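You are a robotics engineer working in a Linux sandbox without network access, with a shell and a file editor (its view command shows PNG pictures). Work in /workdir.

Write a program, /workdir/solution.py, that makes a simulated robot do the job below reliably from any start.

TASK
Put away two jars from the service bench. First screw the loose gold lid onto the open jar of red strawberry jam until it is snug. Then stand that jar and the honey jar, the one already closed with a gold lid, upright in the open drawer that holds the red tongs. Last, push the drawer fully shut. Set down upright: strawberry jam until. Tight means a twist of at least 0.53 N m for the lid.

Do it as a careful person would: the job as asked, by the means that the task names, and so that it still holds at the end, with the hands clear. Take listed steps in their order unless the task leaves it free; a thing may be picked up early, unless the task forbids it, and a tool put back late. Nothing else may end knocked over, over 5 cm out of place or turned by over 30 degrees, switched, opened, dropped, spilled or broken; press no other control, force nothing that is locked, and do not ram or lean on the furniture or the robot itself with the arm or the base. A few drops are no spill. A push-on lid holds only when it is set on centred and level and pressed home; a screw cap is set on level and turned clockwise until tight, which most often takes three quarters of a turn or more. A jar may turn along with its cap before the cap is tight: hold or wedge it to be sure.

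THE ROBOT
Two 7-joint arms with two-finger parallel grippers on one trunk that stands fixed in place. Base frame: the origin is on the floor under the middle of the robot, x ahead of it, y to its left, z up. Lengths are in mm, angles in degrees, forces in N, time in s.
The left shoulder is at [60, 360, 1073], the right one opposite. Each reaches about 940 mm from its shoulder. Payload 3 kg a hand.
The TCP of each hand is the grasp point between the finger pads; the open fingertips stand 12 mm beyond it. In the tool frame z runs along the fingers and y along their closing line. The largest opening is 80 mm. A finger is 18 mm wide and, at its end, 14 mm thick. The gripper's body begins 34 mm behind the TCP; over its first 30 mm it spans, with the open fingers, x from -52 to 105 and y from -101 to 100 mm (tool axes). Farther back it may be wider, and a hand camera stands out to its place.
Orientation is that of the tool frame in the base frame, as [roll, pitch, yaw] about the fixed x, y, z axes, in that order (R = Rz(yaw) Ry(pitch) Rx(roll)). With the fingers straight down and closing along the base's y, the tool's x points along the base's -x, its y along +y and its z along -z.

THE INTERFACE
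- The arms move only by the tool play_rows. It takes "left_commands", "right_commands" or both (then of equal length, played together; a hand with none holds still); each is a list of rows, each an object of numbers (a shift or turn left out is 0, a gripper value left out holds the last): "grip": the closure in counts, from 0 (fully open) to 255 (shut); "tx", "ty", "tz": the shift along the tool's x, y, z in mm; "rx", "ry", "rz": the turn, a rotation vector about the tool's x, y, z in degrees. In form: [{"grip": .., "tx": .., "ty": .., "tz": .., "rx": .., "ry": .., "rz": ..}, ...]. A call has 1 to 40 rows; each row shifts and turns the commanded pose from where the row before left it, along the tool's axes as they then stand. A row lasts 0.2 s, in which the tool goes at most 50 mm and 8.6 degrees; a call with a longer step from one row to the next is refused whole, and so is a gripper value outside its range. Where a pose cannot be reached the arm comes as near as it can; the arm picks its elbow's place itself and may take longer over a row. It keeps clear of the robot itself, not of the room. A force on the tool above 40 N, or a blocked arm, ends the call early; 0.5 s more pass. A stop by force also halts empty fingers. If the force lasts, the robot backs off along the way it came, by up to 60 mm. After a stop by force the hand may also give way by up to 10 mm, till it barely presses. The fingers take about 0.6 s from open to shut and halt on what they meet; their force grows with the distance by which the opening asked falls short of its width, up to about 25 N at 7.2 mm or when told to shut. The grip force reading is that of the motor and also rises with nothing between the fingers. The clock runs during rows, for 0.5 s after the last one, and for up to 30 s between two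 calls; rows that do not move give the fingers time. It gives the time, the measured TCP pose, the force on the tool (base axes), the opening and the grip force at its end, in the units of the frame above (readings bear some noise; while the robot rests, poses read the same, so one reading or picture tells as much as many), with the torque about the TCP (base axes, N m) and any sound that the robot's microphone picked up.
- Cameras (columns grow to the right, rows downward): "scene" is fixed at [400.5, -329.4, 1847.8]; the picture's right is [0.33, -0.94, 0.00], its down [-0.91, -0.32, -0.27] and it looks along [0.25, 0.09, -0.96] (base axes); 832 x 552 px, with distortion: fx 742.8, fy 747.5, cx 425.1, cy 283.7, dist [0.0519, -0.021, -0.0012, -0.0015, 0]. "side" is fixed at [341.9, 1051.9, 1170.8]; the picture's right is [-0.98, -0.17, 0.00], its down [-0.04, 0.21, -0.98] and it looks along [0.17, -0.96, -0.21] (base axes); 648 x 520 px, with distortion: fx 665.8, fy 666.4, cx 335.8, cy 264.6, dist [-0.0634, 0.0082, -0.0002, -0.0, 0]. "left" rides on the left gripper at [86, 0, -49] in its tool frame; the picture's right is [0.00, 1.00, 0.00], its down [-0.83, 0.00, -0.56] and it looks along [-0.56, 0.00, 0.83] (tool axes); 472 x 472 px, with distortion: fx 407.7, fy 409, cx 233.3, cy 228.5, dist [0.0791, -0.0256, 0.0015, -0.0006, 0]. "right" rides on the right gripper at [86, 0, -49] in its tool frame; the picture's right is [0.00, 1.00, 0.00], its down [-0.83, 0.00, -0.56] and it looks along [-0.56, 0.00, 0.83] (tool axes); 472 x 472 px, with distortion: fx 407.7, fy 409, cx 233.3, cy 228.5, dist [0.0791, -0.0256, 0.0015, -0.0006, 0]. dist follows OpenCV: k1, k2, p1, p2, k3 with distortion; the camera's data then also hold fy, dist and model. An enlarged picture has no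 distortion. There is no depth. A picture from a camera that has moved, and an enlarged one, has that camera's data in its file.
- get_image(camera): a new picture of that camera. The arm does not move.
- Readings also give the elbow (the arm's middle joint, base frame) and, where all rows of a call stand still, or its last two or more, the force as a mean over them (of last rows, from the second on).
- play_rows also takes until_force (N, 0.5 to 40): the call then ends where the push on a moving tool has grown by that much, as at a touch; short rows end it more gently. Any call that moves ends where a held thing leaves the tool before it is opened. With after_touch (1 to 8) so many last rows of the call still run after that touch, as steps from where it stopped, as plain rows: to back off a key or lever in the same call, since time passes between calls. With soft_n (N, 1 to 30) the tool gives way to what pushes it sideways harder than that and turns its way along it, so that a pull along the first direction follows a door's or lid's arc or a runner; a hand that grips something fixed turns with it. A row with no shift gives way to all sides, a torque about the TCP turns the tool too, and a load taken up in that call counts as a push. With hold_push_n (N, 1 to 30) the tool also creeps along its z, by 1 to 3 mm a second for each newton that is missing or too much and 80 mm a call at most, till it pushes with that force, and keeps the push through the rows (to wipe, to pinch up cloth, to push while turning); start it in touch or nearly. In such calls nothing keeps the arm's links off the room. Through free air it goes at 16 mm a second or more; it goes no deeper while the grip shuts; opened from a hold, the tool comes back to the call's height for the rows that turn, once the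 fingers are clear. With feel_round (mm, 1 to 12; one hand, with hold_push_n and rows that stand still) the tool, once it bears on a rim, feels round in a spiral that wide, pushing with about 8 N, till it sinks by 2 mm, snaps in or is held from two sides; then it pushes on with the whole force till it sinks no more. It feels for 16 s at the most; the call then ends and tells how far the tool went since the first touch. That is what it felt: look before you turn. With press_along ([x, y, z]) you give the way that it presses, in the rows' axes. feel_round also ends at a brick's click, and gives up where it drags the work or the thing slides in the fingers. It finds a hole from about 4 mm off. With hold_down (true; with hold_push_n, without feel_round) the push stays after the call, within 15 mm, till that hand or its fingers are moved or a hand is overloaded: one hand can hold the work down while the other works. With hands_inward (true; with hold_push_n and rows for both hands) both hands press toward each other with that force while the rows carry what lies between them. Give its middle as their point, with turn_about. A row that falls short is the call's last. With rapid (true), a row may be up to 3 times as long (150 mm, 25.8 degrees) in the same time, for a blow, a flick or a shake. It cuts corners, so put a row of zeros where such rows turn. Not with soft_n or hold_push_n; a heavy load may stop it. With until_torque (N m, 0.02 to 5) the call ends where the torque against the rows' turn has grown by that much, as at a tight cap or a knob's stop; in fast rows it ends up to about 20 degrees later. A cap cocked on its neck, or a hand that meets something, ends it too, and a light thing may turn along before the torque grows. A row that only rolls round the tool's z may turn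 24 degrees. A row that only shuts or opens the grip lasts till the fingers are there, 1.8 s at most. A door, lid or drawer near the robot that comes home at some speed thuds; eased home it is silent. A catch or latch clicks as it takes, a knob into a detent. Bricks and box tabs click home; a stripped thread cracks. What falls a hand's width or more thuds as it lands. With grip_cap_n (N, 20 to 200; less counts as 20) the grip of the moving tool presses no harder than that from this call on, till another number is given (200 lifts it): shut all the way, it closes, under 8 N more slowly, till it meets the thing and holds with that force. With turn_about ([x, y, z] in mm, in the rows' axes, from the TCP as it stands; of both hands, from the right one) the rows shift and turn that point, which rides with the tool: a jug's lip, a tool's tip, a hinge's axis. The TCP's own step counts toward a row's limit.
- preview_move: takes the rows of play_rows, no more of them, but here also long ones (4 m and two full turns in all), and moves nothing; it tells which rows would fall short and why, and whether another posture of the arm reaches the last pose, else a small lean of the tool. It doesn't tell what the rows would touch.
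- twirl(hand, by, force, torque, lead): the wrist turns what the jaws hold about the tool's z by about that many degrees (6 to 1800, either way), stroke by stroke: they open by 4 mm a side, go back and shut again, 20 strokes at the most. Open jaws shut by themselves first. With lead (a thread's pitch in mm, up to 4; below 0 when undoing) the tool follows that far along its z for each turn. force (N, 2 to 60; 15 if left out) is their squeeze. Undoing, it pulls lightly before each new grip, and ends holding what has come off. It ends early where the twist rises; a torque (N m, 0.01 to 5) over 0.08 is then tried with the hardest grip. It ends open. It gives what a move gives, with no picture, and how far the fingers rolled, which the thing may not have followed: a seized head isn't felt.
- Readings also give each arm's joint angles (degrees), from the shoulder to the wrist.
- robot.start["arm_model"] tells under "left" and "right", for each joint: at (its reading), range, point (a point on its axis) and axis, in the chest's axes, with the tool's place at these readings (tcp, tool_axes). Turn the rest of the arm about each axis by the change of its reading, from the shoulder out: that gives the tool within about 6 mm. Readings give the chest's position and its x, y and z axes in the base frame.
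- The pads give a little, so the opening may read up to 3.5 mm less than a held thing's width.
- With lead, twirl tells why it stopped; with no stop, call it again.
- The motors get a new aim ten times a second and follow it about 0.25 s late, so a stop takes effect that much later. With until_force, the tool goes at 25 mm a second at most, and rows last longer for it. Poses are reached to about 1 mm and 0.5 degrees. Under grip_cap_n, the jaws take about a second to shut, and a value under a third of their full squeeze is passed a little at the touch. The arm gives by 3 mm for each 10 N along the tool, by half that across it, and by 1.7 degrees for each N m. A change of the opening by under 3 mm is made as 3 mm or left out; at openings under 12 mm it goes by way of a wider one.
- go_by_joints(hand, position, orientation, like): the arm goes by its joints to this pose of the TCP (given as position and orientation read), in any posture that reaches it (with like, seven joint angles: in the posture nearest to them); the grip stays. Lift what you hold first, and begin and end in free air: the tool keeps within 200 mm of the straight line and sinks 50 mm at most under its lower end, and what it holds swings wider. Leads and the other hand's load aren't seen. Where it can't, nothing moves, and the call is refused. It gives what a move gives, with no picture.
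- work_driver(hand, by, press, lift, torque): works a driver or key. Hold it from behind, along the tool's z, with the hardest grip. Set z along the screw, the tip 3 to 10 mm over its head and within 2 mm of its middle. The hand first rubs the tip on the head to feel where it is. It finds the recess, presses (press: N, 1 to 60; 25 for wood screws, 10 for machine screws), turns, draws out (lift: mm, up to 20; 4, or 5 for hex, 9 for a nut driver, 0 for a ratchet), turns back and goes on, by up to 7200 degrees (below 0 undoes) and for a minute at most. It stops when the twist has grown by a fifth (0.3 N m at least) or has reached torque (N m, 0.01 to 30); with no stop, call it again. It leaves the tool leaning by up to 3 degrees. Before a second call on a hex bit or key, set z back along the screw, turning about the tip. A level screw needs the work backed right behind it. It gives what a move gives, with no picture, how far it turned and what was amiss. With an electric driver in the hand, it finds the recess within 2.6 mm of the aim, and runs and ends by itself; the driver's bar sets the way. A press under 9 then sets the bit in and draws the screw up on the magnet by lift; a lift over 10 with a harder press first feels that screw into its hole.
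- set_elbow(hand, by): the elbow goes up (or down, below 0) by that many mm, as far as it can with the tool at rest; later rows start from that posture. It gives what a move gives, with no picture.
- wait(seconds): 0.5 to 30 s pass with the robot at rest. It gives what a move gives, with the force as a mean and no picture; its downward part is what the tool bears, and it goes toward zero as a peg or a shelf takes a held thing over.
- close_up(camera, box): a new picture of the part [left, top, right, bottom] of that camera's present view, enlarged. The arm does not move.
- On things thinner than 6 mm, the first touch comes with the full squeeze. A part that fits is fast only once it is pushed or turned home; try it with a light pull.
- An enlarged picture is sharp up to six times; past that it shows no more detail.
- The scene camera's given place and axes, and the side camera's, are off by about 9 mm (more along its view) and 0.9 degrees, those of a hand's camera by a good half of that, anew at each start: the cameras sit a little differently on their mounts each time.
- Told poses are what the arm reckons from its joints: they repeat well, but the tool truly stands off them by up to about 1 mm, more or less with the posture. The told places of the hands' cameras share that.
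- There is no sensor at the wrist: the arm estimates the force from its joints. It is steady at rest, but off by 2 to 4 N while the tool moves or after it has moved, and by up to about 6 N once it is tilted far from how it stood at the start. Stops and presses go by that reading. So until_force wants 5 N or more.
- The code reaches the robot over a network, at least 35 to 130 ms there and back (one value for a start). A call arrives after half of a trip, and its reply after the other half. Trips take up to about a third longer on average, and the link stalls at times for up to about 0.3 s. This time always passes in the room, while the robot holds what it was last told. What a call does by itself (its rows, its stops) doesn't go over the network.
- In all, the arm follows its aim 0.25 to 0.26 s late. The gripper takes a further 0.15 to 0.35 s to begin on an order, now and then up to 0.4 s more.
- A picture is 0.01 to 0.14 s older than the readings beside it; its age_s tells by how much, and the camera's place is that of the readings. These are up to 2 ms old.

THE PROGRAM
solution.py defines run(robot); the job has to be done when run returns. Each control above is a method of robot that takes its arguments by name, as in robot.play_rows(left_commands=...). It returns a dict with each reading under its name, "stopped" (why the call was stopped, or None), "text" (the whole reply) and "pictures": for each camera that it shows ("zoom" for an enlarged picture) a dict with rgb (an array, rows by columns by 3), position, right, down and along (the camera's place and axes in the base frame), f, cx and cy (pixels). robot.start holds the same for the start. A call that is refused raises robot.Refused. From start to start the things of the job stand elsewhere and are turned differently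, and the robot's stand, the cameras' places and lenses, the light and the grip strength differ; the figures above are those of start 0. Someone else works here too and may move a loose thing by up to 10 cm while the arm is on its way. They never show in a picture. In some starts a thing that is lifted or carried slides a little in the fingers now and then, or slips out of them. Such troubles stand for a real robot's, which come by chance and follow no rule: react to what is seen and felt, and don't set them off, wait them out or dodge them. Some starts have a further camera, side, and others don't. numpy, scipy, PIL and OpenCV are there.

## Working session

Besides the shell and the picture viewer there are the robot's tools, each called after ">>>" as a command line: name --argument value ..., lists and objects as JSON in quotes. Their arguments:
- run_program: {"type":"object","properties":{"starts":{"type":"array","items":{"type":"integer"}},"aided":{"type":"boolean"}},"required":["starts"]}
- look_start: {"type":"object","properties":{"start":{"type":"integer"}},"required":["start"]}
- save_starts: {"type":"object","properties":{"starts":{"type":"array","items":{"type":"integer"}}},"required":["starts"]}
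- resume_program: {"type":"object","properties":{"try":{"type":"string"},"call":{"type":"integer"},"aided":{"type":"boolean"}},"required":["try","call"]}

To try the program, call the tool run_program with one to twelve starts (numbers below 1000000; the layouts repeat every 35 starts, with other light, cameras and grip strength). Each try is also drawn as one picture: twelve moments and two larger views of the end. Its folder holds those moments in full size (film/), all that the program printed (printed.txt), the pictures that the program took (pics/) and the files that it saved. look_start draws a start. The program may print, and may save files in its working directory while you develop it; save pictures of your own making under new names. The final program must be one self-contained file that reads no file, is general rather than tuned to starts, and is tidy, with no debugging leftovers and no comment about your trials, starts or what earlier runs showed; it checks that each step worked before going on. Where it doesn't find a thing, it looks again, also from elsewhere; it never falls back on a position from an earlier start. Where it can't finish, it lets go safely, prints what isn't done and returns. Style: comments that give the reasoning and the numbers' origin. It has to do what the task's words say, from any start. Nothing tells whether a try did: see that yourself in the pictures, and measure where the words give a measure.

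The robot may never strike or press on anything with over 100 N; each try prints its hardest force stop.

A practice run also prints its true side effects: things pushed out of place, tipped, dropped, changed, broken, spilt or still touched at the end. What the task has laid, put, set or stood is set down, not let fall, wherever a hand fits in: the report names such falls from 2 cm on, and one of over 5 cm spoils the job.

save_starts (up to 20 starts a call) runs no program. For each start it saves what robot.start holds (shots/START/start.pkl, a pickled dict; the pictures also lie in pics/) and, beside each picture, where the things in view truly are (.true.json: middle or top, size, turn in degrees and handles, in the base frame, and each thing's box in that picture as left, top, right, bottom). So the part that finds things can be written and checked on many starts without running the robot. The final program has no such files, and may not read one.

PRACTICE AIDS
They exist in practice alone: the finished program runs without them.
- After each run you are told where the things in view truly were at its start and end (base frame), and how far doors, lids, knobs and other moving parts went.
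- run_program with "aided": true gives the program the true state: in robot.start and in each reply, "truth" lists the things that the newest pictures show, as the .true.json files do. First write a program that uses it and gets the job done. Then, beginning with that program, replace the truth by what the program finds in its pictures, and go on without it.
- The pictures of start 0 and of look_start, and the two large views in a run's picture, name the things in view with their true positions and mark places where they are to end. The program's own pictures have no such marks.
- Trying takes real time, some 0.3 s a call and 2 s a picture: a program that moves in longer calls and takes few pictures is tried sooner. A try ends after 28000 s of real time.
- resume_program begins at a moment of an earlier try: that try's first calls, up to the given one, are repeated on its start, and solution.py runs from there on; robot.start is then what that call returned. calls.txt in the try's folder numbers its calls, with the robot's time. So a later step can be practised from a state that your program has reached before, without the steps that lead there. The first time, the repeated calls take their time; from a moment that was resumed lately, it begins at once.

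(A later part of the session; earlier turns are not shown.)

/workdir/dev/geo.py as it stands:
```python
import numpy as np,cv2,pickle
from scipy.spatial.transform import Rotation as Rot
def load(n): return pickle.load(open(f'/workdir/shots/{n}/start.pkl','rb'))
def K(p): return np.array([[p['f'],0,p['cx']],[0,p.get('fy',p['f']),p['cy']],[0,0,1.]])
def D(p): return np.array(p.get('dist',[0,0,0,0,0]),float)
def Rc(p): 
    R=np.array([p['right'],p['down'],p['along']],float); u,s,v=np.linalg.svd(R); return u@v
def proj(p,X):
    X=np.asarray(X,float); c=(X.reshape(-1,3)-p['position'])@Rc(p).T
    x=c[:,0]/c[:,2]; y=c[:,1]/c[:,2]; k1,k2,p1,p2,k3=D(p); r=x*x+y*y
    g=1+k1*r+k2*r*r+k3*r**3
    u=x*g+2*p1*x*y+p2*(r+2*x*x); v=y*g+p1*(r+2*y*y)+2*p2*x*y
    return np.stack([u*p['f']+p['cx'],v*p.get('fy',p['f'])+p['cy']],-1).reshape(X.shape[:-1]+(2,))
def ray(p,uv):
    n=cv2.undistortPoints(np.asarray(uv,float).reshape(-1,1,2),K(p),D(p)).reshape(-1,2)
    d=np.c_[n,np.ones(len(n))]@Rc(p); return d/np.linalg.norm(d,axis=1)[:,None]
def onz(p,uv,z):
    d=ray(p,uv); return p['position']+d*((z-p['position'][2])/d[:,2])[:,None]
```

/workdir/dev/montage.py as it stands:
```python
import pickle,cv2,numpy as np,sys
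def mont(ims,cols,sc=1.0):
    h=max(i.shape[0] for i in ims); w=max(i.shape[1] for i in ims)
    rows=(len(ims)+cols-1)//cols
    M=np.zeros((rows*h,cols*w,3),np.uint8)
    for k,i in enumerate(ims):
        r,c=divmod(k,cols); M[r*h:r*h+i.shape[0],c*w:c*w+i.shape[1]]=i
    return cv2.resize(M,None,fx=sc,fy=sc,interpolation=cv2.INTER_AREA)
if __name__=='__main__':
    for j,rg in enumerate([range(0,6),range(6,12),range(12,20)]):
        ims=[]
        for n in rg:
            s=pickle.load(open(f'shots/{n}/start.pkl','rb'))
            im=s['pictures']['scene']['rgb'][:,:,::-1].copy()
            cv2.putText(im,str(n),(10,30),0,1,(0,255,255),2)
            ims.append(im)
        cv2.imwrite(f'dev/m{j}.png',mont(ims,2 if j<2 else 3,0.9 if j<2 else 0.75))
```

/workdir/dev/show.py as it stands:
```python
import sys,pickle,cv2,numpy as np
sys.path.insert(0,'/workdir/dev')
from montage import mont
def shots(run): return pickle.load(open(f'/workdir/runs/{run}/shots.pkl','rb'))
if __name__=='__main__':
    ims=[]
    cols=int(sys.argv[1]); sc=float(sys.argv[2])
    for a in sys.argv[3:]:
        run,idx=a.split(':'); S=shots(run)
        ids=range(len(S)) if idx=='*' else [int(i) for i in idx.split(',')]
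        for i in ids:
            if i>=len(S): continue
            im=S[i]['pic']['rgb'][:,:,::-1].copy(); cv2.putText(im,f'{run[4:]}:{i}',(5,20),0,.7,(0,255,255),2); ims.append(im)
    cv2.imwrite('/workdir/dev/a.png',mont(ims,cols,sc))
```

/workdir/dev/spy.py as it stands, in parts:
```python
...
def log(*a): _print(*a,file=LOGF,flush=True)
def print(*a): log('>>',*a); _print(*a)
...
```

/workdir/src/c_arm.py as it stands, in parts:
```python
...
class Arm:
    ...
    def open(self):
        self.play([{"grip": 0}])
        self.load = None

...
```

View /workdir/dev/a.png

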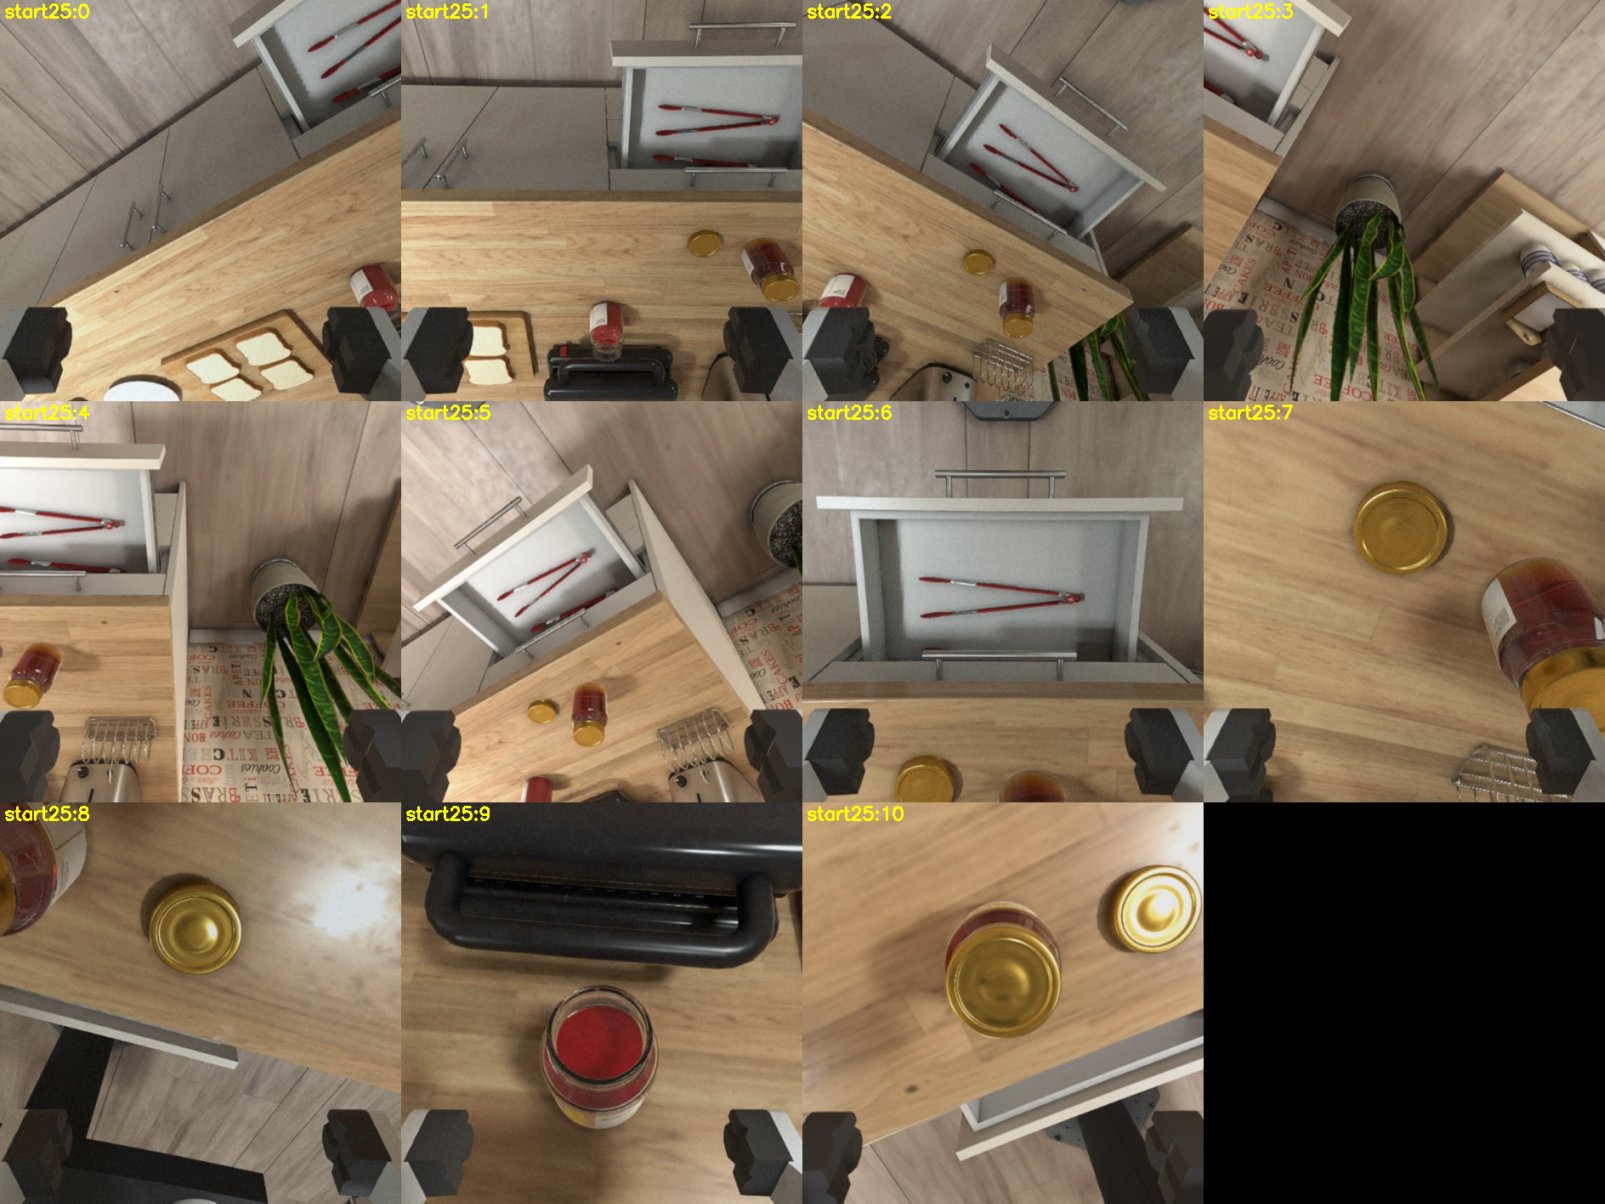

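```bash
cd /workdir && python3 dev/show.py 6 0.6 006_start0:1,4,6,7,8,9 006_start4:0,1,6,7,8,9 006_start7:1,4,6,7,8,9 006_start9:1,4,6,7,8,9 006_start30:4,5,6,7,8,9 && cp dev/a.png dev/b.png && python3 dev/show.py 6 0.6 006_start2:1,4,6,7,8,9 006_start3:1,4,6,7,8,9 006_start11:1,4,6,7,8,9 006_start14:1,4,6,7,8,9 006_start22:1,4,6,7,8,9
```

```text
(no output)
```

View /workdir/dev/b.png

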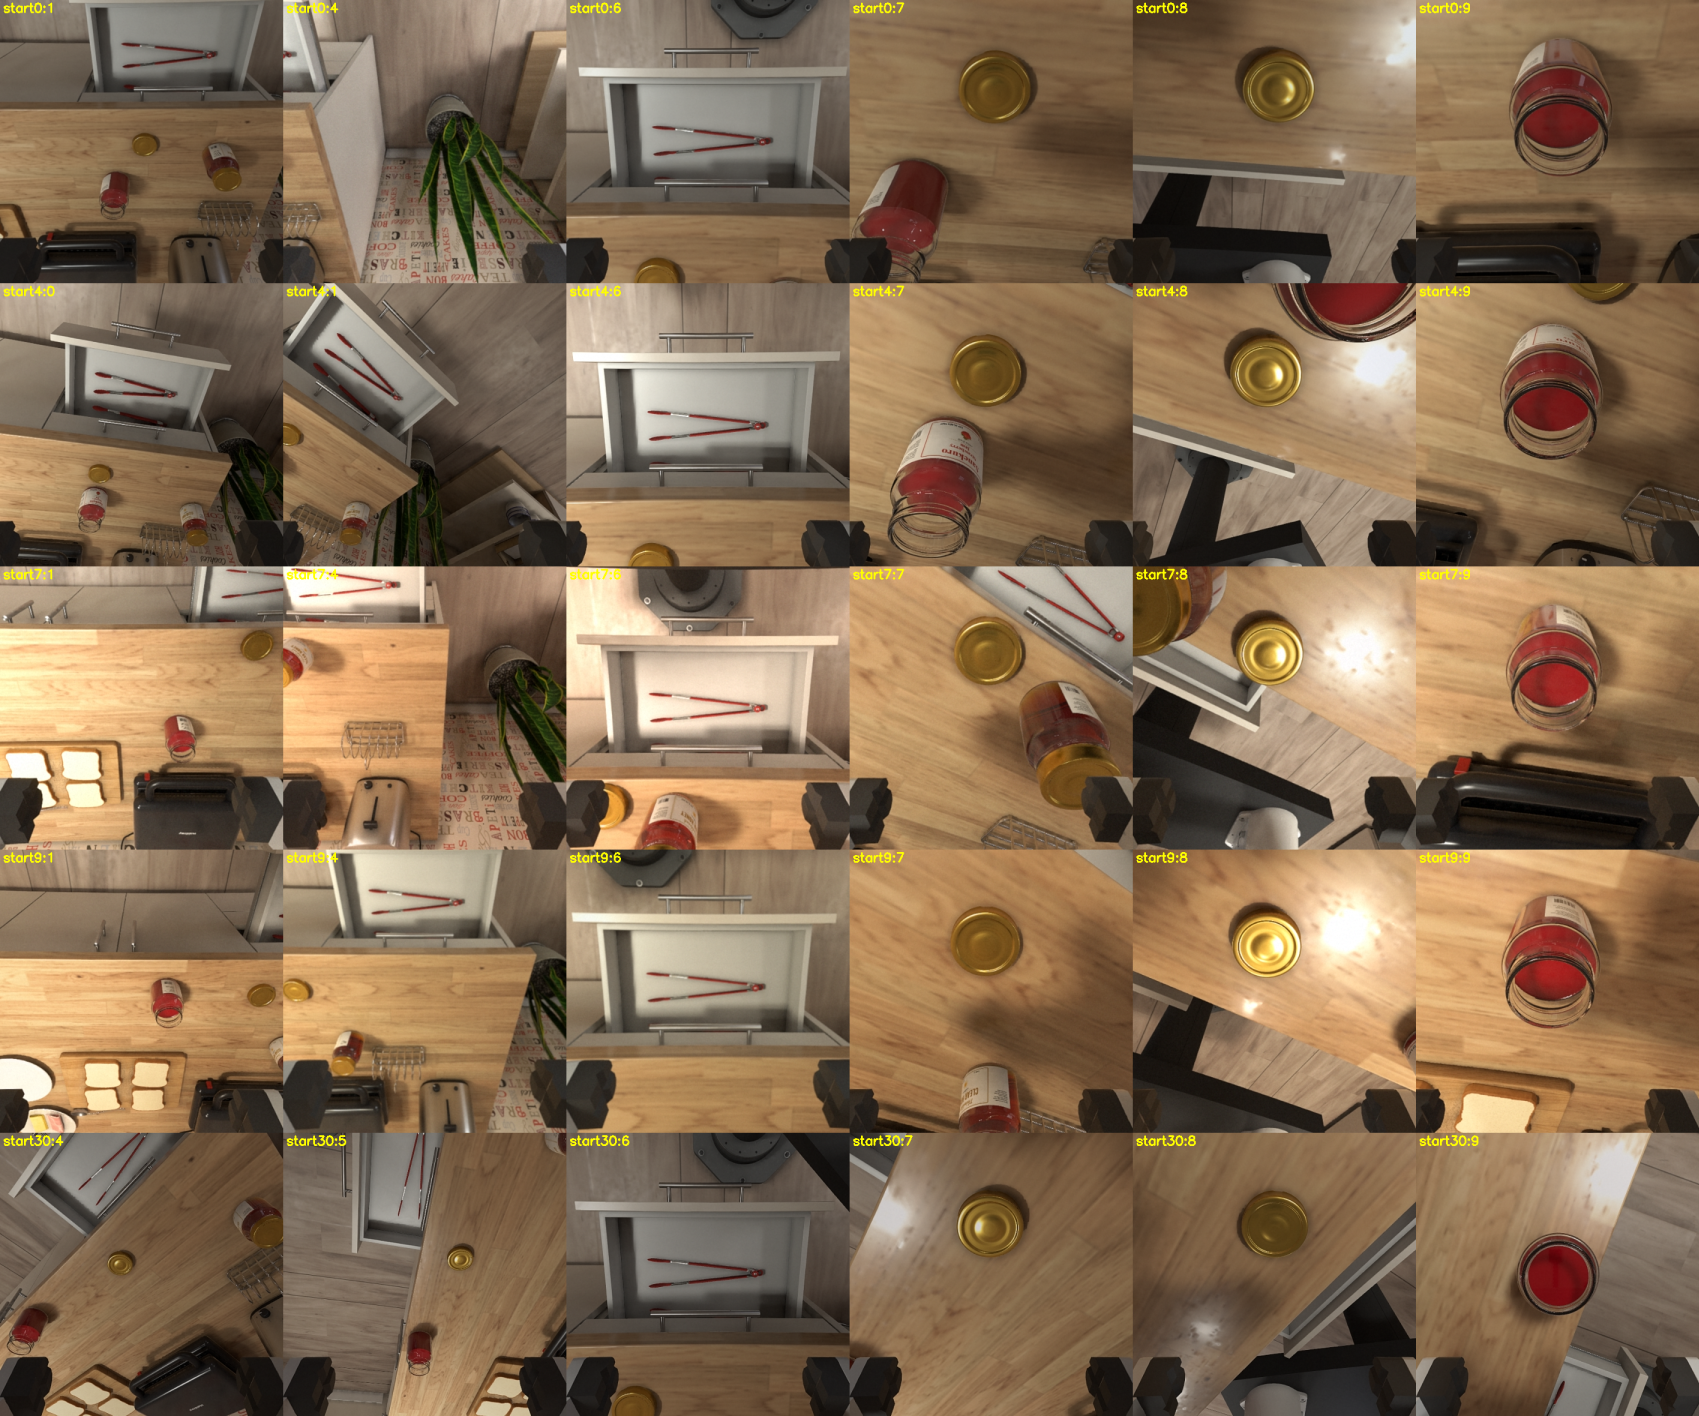

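View /workdir/dev/a.png

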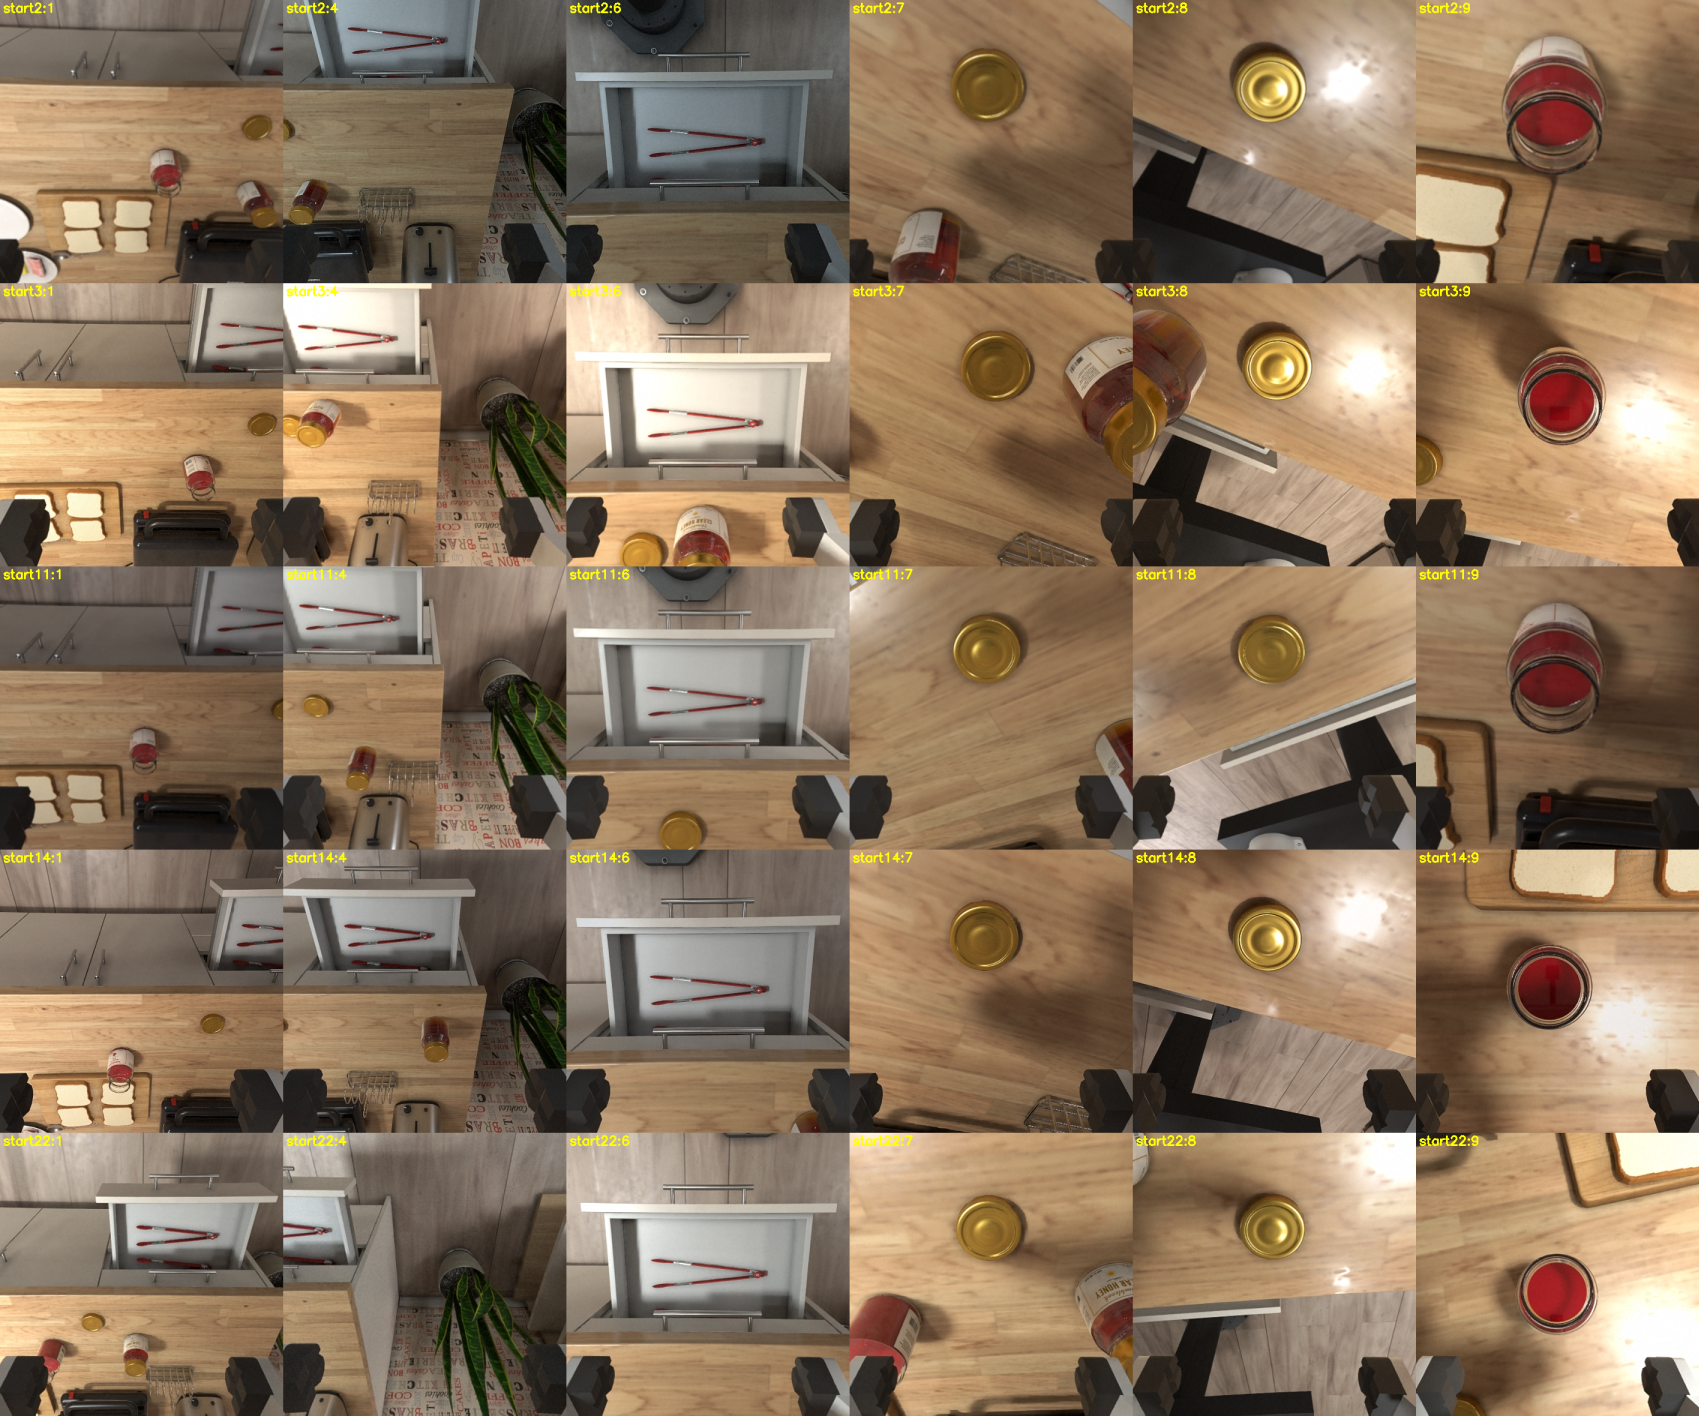

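```bash
cd /workdir && cat > dev/ba2.py <<'EOF'
import sys; sys.path.insert(0,'/workdir/dev')
from geo import *
from show import shots
from scipy.optimize import least_squares
import glob,os
def fix(p,e):
    q=dict(p); R=Rc(p); q['position']=np.array(p['position'])+R.T@e[:3]; R2=Rot.from_rotvec(e[3:6],degrees=True).as_matrix().T@R
    q['right'],q['down'],q['along']=R2; return q
sift=cv2.SIFT_create(contrastThreshold=0.008)
def rect(p,res=1.0):
    c=onz(p,[[236,236]],900)[0]; n=450
    g=np.mgrid[-n:n,-n:n]*res; X=np.stack([c[0]+g[0],c[1]+g[1],900+0*g[0]],-1)
    uv=proj(p,X).astype(np.float32); ok=(uv>3).all(-1)&(uv<468).all(-1)&~((uv[...,1]>320)&(abs(uv[...,0]-236)>110))&((X-p['position'])@np.array(p['along'])>50)
    im=cv2.remap(p['rgb'],uv[...,0],uv[...,1],cv2.INTER_LINEAR).astype(np.float32)+4
    g=np.log(im.mean(-1)); g=cv2.GaussianBlur(g,(0,0),1.2)-cv2.GaussianBlur(g,(0,0),7)
    b=np.log(im[...,2]/im[...,1]); wood=cv2.erode(((cv2.blur(b,(5,5))<-0.2)&(cv2.blur(b,(5,5))>-0.75)&ok).astype(np.uint8),np.ones((15,15)))
    return g,wood,X,uv,c
OUT={}
for d in sorted(glob.glob('runs/006_*')):
    run=os.path.basename(d); S=shots(run)
    for h in('left','right'):
        P=[s['pic'] for s in S if s['cam']==h]; Rr=[rect(p) for p in P]; M=[]
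        for i in range(len(P)):
            for j in range(i):
                gi,wi,Xi,uvi,ci=Rr[i]; gj,wj,Xj,uvj,cj=Rr[j]; o=np.round(ci-cj).astype(int)
                for a in range(50,850,30):
                    for b in range(50,850,30):
                        A,B=a+o[0],b+o[1]; w,s=22,26
                        if min(A,B)<w+s or max(A,B)>899-w-s: continue
                        if not wi[a-w:a+w+1,b-w:b+w+1].all() or wj[A-w:A+w+1,B-w:B+w+1].mean()<0.95: continue
                        r=cv2.matchTemplate(gj[A-w-s:A+w+s+1,B-w-s:B+w+s+1],gi[a-w:a+w+1,b-w:b+w+1],cv2.TM_CCOEFF_NORMED)
                        k=np.unravel_index(r.argmax(),r.shape)
                        if r.max()<0.65 or min(k)==0 or max(k)==2*s: continue
                        dx=0.5*(r[k[0]-1,k[1]]-r[k[0]+1,k[1]])/(r[k[0]-1,k[1]]-2*r[k]+r[k[0]+1,k[1]]); dy=0.5*(r[k[0],k[1]-1]-r[k[0],k[1]+1])/(r[k[0],k[1]-1]-2*r[k]+r[k[0],k[1]+1])
                        M.append((i,j,uvi[a,b],proj(P[j],Xj[A,B]+[k[0]-s+dx,k[1]-s+dy,0])))
        if len(M)<30: print(run,h,'few',len(M)); continue
        I=np.array([m[0] for m in M]); J=np.array([m[1] for m in M]); U=np.array([m[2] for m in M]); V=np.array([m[3] for m in M])
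        def res(e):
            A=np.zeros((len(M),3)); B=A.copy()
            for k,p in enumerate(P):
                q=fix(p,e)
                if (I==k).any(): A[I==k]=onz(q,U[I==k],900)
                if (J==k).any(): B[J==k]=onz(q,V[J==k],900)
            return np.r_[(A-B)[:,:2].ravel(),e[:3]/8,e[3:]/0.5]
        r=least_squares(res,np.zeros(6),loss='cauchy',f_scale=3); r=least_squares(res,r.x,loss='cauchy',f_scale=1)
        sd=np.sqrt(np.diag(np.linalg.inv(r.jac.T@r.jac)))
        print(run[4:],h[0],len(P),len(M),np.round(r.x,2),'med',np.round(np.median(abs(r.fun)),2),'sd',np.round(sd[[0,1,2,3,5]],2))
        OUT[run,h]=(r.x,len(P),sd)
pickle.dump(OUT,open('dev/camerr.pkl','wb'))
EOF
time python3 dev/ba2.py
```

```text
006_start0 left few 12
start0 r 10 409 [-3.02 -2.18  8.73 -0.29 -0.67  0.03] med 0.35 sd [0.14 0.1  0.17 0.01 0.02]
start11 l 7 246 [ 3.16  1.66 -7.81 -0.68  0.07  0.02] med 0.21 sd [0.19 0.15 0.19 0.01 0.02]
start11 r 5 295 [ 1.6   2.13  2.91 -0.35 -0.23 -0.38] med 0.27 sd [0.25 0.18 0.23 0.02 0.02]
start14 l 6 169 [ 0.36 -0.34  0.61 -0.29 -0.49  0.5 ] med 0.2 sd [0.34 0.2  0.32 0.02 0.03]
start14 r 6 234 [2.11 1.54 1.   0.14 0.57 0.6 ] med 0.21 sd [0.26 0.18 0.24 0.01 0.02]
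start2 l 5 309 [  7.23  -4.   -10.42   0.12  -0.47   0.41] med 0.14 sd [0.49 0.57 0.31 0.06 0.05]
start2 r 7 373 [-0.65 -1.45 10.71 -0.19  0.67 -0.56] med 0.17 sd [0.24 0.16 0.25 0.01 0.03]
006_start22 left few 10
start22 r 8 186 [  1.88  -3.39 -10.     0.25  -0.35  -0.19] med 0.29 sd [0.21 0.14 0.25 0.01 0.02]
start24 l 9 271 [ 0.97 -0.53 -9.57  0.43  0.19  0.38] med 0.23 sd [0.16 0.12 0.18 0.01 0.02]
start24 r 3 311 [  3.72 -50.57 115.65  -0.64  -0.13  -0.  ] med 0.09 sd [ 0.74 11.82 25.93  0.07  0.42]
start25 l 4 49 [-1.15  1.15 -1.85  0.49  0.39  0.04] med 0.15 sd [2.15 1.93 0.77 0.19 0.13]
start25 r 7 220 [ 0.07 -1.74 -9.37 -0.75  0.13 -0.15] med 0.49 sd [0.47 0.41 0.57 0.02 0.03]
start3 l 6 207 [  4.64  -1.27 -14.59  -0.15   0.29  -0.18] med 0.19 sd [0.37 0.24 0.42 0.02 0.04]
start3 r 6 368 [-4.48  3.08  3.21 -0.19  0.11  0.17] med 0.44 sd [0.25 0.17 0.23 0.02 0.02]
start30 l 9 457 [-1.36 -4.64 -8.79 -0.41  0.02  0.12] med 0.29 sd [0.17 0.13 0.2  0.01 0.02]
006_start30 right few 0
006_start4 left few 7
start4 r 8 104 [ 3.24 -1.36  9.49  0.22  0.18 -0.07] med 0.3 sd [0.28 0.2  0.38 0.02 0.03]
start7 l 6 311 [ 1.13  1.18 -4.81 -0.02 -0.57 -0.17] med 0.39 sd [0.28 0.25 0.35 0.03 0.04]
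start7 r 7 485 [ 0.25  4.05 -2.71  0.22  0.09  0.33] med 0.28 sd [0.19 0.14 0.18 0.02 0.02]
start9 l 5 345 [-3.43  3.8  -1.61 -0.19  0.31  0.12] med 0.16 sd [0.41 0.48 0.27 0.05 0.03]
start9 r 7 363 [ 3.06 -5.07  2.41 -0.19  0.19 -0.25] med 0.26 sd [0.19 0.14 0.22 0.01 0.02]/workdir/dev/ba2.py:13: RuntimeWarning: overflow encountered in cast
  uv=proj(p,X).astype(np.float32); ok=(uv>3).all(-1)&(uv<468).all(-1)&~((uv[...,1]>320)&(abs(uv[...,0]-236)>110))&((X-p['position'])@np.array(p['along'])>50)

real	0m28.091s
user	0m40.770s
sys	0m2.402s
```

```bash
cd /workdir && python3 - <<'EOF'
import sys; sys.path.insert(0,'dev')
from show import *
ims=[]
for run,h in (('006_start25','right'),('006_start9','left'),('006_start22','right'),('006_start7','left')):
    S=shots(run); P=[s['pic']['rgb'] for s in S if s['cam']==h][:3]
    m=np.max(P,0)[300:,:,::-1]; m=(255*(m/255.)**0.6).astype(np.uint8)
    ims.append(cv2.resize(np.hstack([m[:,:140],m[:,-140:]]),None,fx=2.8,fy=2.8,interpolation=cv2.INTER_CUBIC))
cv2.imwrite('dev/a.png',mont(ims,2))
EOF
```

```text
(no output)
```

View /workdir/dev/a.png

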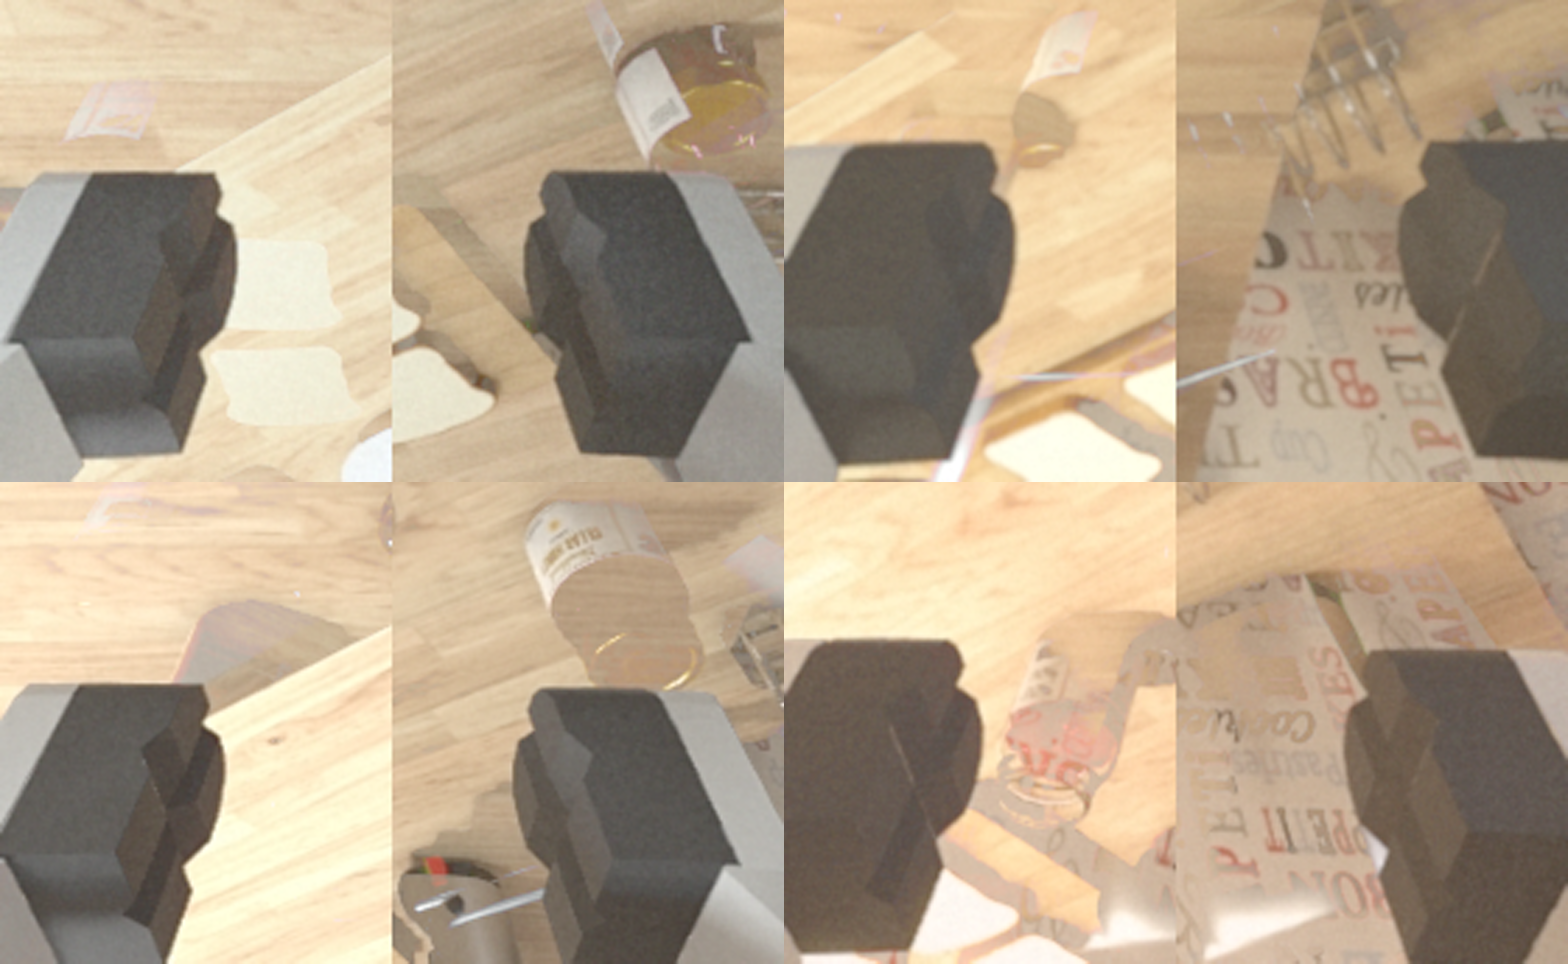

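```bash
cd /workdir && cat > dev/fing.py <<'EOF'
import sys; sys.path.insert(0,'/workdir/dev')
from geo import *
from show import shots
from scipy.optimize import minimize
from scipy.ndimage import map_coordinates
def fix(p,e):
    q=dict(p); R=Rc(p); q['position']=np.array(p['position'])+R.T@e[:3]; R2=Rot.from_rotvec(e[3:6],degrees=True).as_matrix().T@R
    q['right'],q['down'],q['along']=R2; return q
E=pickle.load(open('dev/camerr.pkl','rb')); C=[]
for (run,h),(e,n,sd) in E.items():
    if sd[0]>0.45: continue
    S=[s for s in shots(run) if s['cam']==h]; s=S[1]
    T=np.array(s['state'][h+'_position']); R=Rot.from_euler('xyz',s['state'][h+'_orientation'],degrees=True).as_matrix()
    q=fix(s['pic'],e); q['position']=(q['position']-T)@R
    for k in('right','down','along'): q[k]=q[k]@R
    g=np.log(np.max([x['pic']['rgb'] for x in S[:3]],0).mean(-1)+5)
    C.append((run,h,q,g,e))
q=[c for c in C if c[0]=='006_start11' and c[1]=='right'][0][2]
if __name__=='__main__':
    print(q['f'],q['cx'],q['cy'],[ (round(c[2]['f']),round(c[2]['cx']),round(c[2]['cy'])) for c in C])
    # top edge: intersect planes
    A=[];B=[];I=[]
    for run,h,q,g,e in C:
        gb=cv2.GaussianBlur(g,(0,0),0.8)
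        for sg in(-1,1):
            pts=proj(q,np.array([[9,sg*y,12] for y in (43,45,47,49)])); 
            for u,v in pts:
                vs=np.arange(v-14,v+14,0.1); pr=map_coordinates(gb,[vs-1,0*vs+u],order=1)-map_coordinates(gb,[vs+1,0*vs+u],order=1)
                d=ray(q,[[u,vs[pr.argmax()]]])[0]; n=np.array([d[2],-d[0]]); n/=np.linalg.norm(n)
                A.append(n); B.append(n@q['position'][[0,2]])
    A=np.array(A);B=np.array(B); x=np.linalg.lstsq(A,B,rcond=None)[0]; print('top edge x,z',x,'res',np.std(A@x-B), 'with x=9',np.median((B-9*A[:,0])/A[:,1]))
    # inner outline on the plane |y|=40
    out=[]
    for run,h,q,g,e in C:
        gb=cv2.GaussianBlur(g,(0,0),0.8)
        for sg in(-1,1):
            row=[]
            for z in np.arange(12,-14,-1.5):
                ys=np.arange(36,47,0.02); X=np.stack([0*ys,sg*ys,0*ys+z],-1); uv=proj(q,X)
                if uv[:,1].max()>468: row.append(np.nan); continue
                pr=map_coordinates(gb,[uv[:,1],uv[:,0]-sg],order=1)-map_coordinates(gb,[uv[:,1],uv[:,0]+sg],order=1)
                row.append(ys[pr.argmax()])
            out.append(row)
    out=np.array(out); np.set_printoptions(linewidth=200,precision=2,suppress=True)
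    print(np.arange(12,-14,-1.5)); print(np.nanmedian(out,0)); print(np.nanmedian(abs(out-np.nanmedian(out,0)),0)*1.48)
EOF
python3 dev/fing.py
```

```text
407.7 233.3 228.5 [(408, 233, 228), (408, 233, 228), (408, 233, 228), (408, 233, 228), (408, 233, 228), (408, 233, 228), (408, 233, 228), (408, 233, 228), (408, 233, 228), (408, 233, 228), (408, 233, 228), (408, 233, 228), (408, 233, 228), (408, 233, 228), (408, 233, 228), (408, 233, 228)]
top edge x,z [10.40894673  9.26240658] res 1.48167078526008 with x=9 9.736561374112501
[ 12.   10.5   9.    7.5   6.    4.5   3.    1.5   0.   -1.5  -3.   -4.5  -6.   -7.5  -9.  -10.5 -12.  -13.5]
[40.93 39.14 38.02 37.5  37.03 36.91 36.74 36.68 37.34 37.83 37.26 36.86 36.8  37.26 37.32 44.4  44.81   nan]
[0.78 0.89 0.84 0.71 0.64 0.67 0.65 0.58 0.47 0.73 0.98 0.84 0.53 1.33 1.6  0.71 0.28  nan]/workdir/dev/fing.py:45: RuntimeWarning: All-NaN slice encountered
  print(np.arange(12,-14,-1.5)); print(np.nanmedian(out,0)); print(np.nanmedian(abs(out-np.nanmedian(out,0)),0)*1.48)
```

```bash
cd /workdir && cat > dev/fing2.py <<'EOF'
from fing import *
from montage import mont
ims=[]
np.set_printoptions(linewidth=200,precision=2,suppress=True)
for run,h,q,g,e in C:
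    im=np.clip((g-2.5)/3*255,0,255).astype(np.uint8); im=cv2.cvtColor(im,cv2.COLOR_GRAY2BGR); im=cv2.resize(im,None,fx=2,fy=2)
    for sg in(-1,1):
        P=proj(q,np.array([[9,sg*54,11],[9,sg*40,11],[-9,sg*40,11],[-9,sg*40,-7],[9,sg*40,-7],[9,sg*40,11]]))
        cv2.polylines(im,[np.int32(P*2+.5)],False,(0,0,255),1)
    ims.append(np.hstack([im[640:,:240],im[640:,-240:]])); print(run,h,q['position'],e)
cv2.imwrite('dev/a.png',mont(ims[:9],3))
EOF
python3 dev/fing2.py
```

```text
006_start0 right [ 84.26  -2.2  -40.59] [-3.02 -2.18  8.73 -0.29 -0.67  0.03]
006_start11 left [ 88.02   3.3  -55.19] [ 3.16  1.66 -7.81 -0.68  0.07  0.02]
006_start11 right [ 83.71   2.44 -47.84] [ 1.6   2.13  2.91 -0.35 -0.23 -0.38]
006_start14 left [ 84.81   0.36 -46.91] [ 0.36 -0.34  0.61 -0.29 -0.49  0.5 ]
006_start14 right [ 85.17   3.1  -48.69] [2.11 1.54 1.   0.14 0.57 0.6 ]
006_start2 right [ 82.37   0.37 -39.62] [-0.65 -1.45 10.71 -0.19  0.67 -0.56]
006_start22 right [ 95.74   2.6  -55.51] [  1.88  -3.39 -10.     0.25  -0.35  -0.19]
006_start24 left [ 90.52   0.77 -55.32] [ 0.97 -0.53 -9.57  0.43  0.19  0.38]
006_start3 left [ 94.19   4.65 -58.69] [  4.64  -1.27 -14.59  -0.15   0.29  -0.18]
006_start3 right [ 82.66  -3.85 -48.13] [-4.48  3.08  3.21 -0.19  0.11  0.17]
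006_start30 left [ 94.13  -1.37 -52.52] [-1.36 -4.64 -8.79 -0.41  0.02  0.12]
006_start4 right [ 83.27   4.34 -40.23] [ 3.24 -1.36  9.49  0.22  0.18 -0.07]
006_start7 left [ 86.66   0.95 -52.34] [ 1.13  1.18 -4.81 -0.02 -0.57 -0.17]
006_start7 right [ 85.49   1.22 -53.27] [ 0.25  4.05 -2.71  0.22  0.09  0.33]
006_start9 left [ 82.68  -3.8  -50.91] [-3.43  3.8  -1.61 -0.19  0.31  0.12]
006_start9 right [ 90.01   4.09 -44.3 ] [ 3.06 -5.07  2.41 -0.19  0.19 -0.25]
```

View /workdir/dev/a.png

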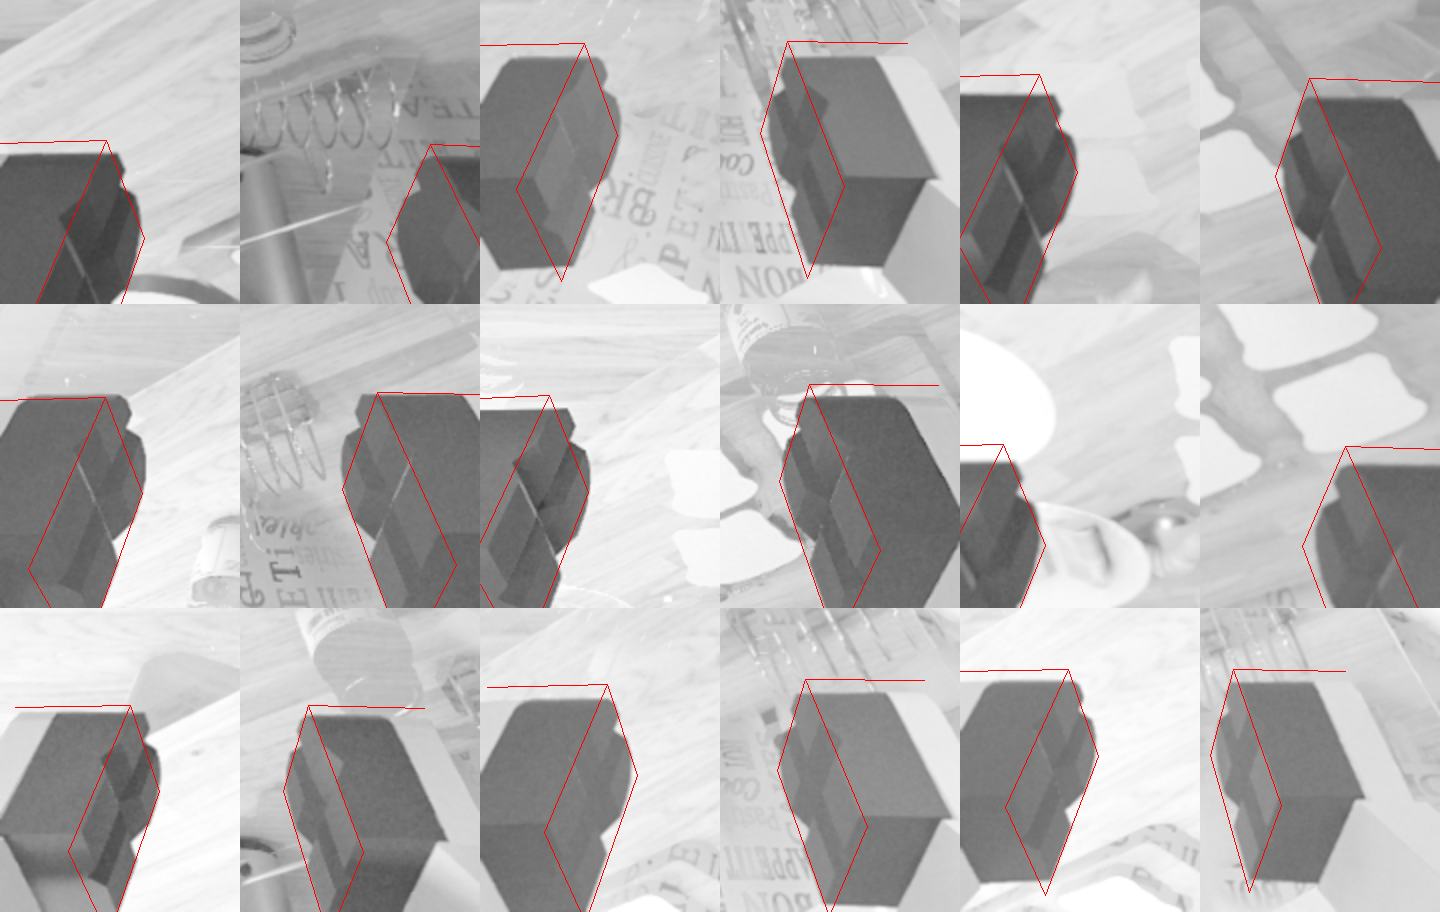

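```bash
cd /workdir && cat > dev/col.py <<'EOF'
from fing import *
import glob,os
np.set_printoptions(linewidth=200,precision=2,suppress=True)
rng=np.random.default_rng(0)
def disc(c,r,n=300):
    a=rng.uniform(0,6.283,n); q=r*np.sqrt(rng.uniform(0,1,n)); return c+np.stack([q*np.cos(a),q*np.sin(a),0*a],-1)
def ring(c,r,n=100):
    a=rng.uniform(0,6.283,n); return c+r*np.stack([np.cos(a),np.sin(a),0*a],-1)
R={}
for d in sorted(glob.glob('runs/006_*')):
    run=os.path.basename(d); S=shots(run); mem=S[-1]['mem']
    for i,s in enumerate(S):
        if (run,s['cam']) not in E or E[run,s['cam']][2][0]>0.6: continue
        p=fix(s['pic'],E[run,s['cam']][0]); L=np.log(cv2.GaussianBlur(p['rgb'].astype(np.float32),(0,0),1)+8)
        def get(X):
            uv=proj(p,X); 
            if ((X-p['position'])@p['along']).min()<30 or uv.min()<2 or uv.max()>469 or ((uv[:,1]>330)&(abs(uv[:,0]-236)>125)).any(): return None
            c=L[np.int32(uv[:,1]+.5),np.int32(uv[:,0]+.5)]; return np.stack([c[:,0]-c[:,1],c[:,2]-c[:,1],c.mean(1)],-1)
        at=lambda n,z:np.array([*mem[n]['centre'][:2],z])
        for nm,X in (('lid',disc(at('lid',914),25)),('wood',ring(at('lid',900),55)),('hlid',disc(at('honey',999),25)),('jam',disc(at('jam',968),20)),('honey',disc(at('honey',955),20))):
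            v=get(X)
            if v is not None: R.setdefault(nm,[]).append((run[9:],i,np.median(v,0),np.percentile(v,15,0),np.percentile(v,85,0)))
for nm,l in R.items():
    M=np.array([x[2] for x in l]); print(nm,len(l),'min',M.min(0),'p10',np.percentile(M,10,0),'med',np.median(M,0),'p90',np.percentile(M,90,0),'max',M.max(0))
W={(a,b):c for a,b,c,_,_ in R['wood']}
d=[(round(c[1]-W[a,b][1],2),round(hi[1]-W[a,b][1],2),a,b) for a,b,c,lo,hi in R['lid'] if (a,b) in W]; print(sorted(d)[-12:])
import matplotlib; matplotlib.use('Agg'); import matplotlib.pyplot as plt
for nm,l in R.items():
    M=np.array([x[2] for x in l]); plt.scatter(M[:,0],M[:,1],s=8,label=nm)
plt.legend(); plt.grid(); plt.savefig('dev/a.png',dpi=110)
EOF
python3 dev/col.py
```

```text
lid 61 min [ 0.07 -0.94  4.06] p10 [ 0.21 -0.9   4.2 ] med [ 0.3  -0.83  4.42] p90 [ 0.35 -0.76  4.98] max [ 0.37 -0.5   5.31]
wood 55 min [ 0.12 -0.42  4.49] p10 [ 0.19 -0.36  4.64] med [ 0.22 -0.31  4.87] p90 [ 0.25 -0.28  5.14] max [ 0.29 -0.19  5.32]
jam 42 min [ 0.66 -0.16  3.69] p10 [ 0.81 -0.12  3.87] med [ 1.02 -0.06  4.19] p90 [1.3  0.05 4.41] max [1.62 0.11 4.96]
hlid 37 min [ 0.15 -0.94  3.85] p10 [ 0.24 -0.91  4.05] med [ 0.33 -0.83  4.44] p90 [ 0.36 -0.77  4.89] max [ 0.38 -0.7   5.01]
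honey 43 min [ 0.15 -0.94  3.63] p10 [ 0.27 -0.88  3.84] med [ 0.39 -0.31  4.15] p90 [ 0.58 -0.14  4.53] max [ 0.8  -0.09  4.68]
[(np.float32(-0.5), np.float32(-0.46), '22', 1), (np.float32(-0.5), np.float32(-0.45), '14', 8), (np.float32(-0.5), np.float32(-0.45), '4', 8), (np.float32(-0.5), np.float32(-0.45), '9', 2), (np.float32(-0.48), np.float32(-0.46), '11', 8), (np.float32(-0.48), np.float32(-0.46), '24', 8), (np.float32(-0.48), np.float32(-0.42), '22', 8), (np.float32(-0.48), np.float32(-0.31), '3', 8), (np.float32(-0.48), np.float32(-0.2), '9', 8), (np.float32(-0.44), np.float32(-0.19), '7', 5), (np.float32(-0.26), np.float32(0.1), '7', 11), (np.float32(-0.16), np.float32(0.01), '4', 10)]Traceback (most recent call last):
  File "/workdir/dev/col.py", line 27, in <module>
    import matplotlib; matplotlib.use('Agg'); import matplotlib.pyplot as plt
    ^^^^^^^^^^^^^^^^^
ModuleNotFoundError: No module named 'matplotlib'
```

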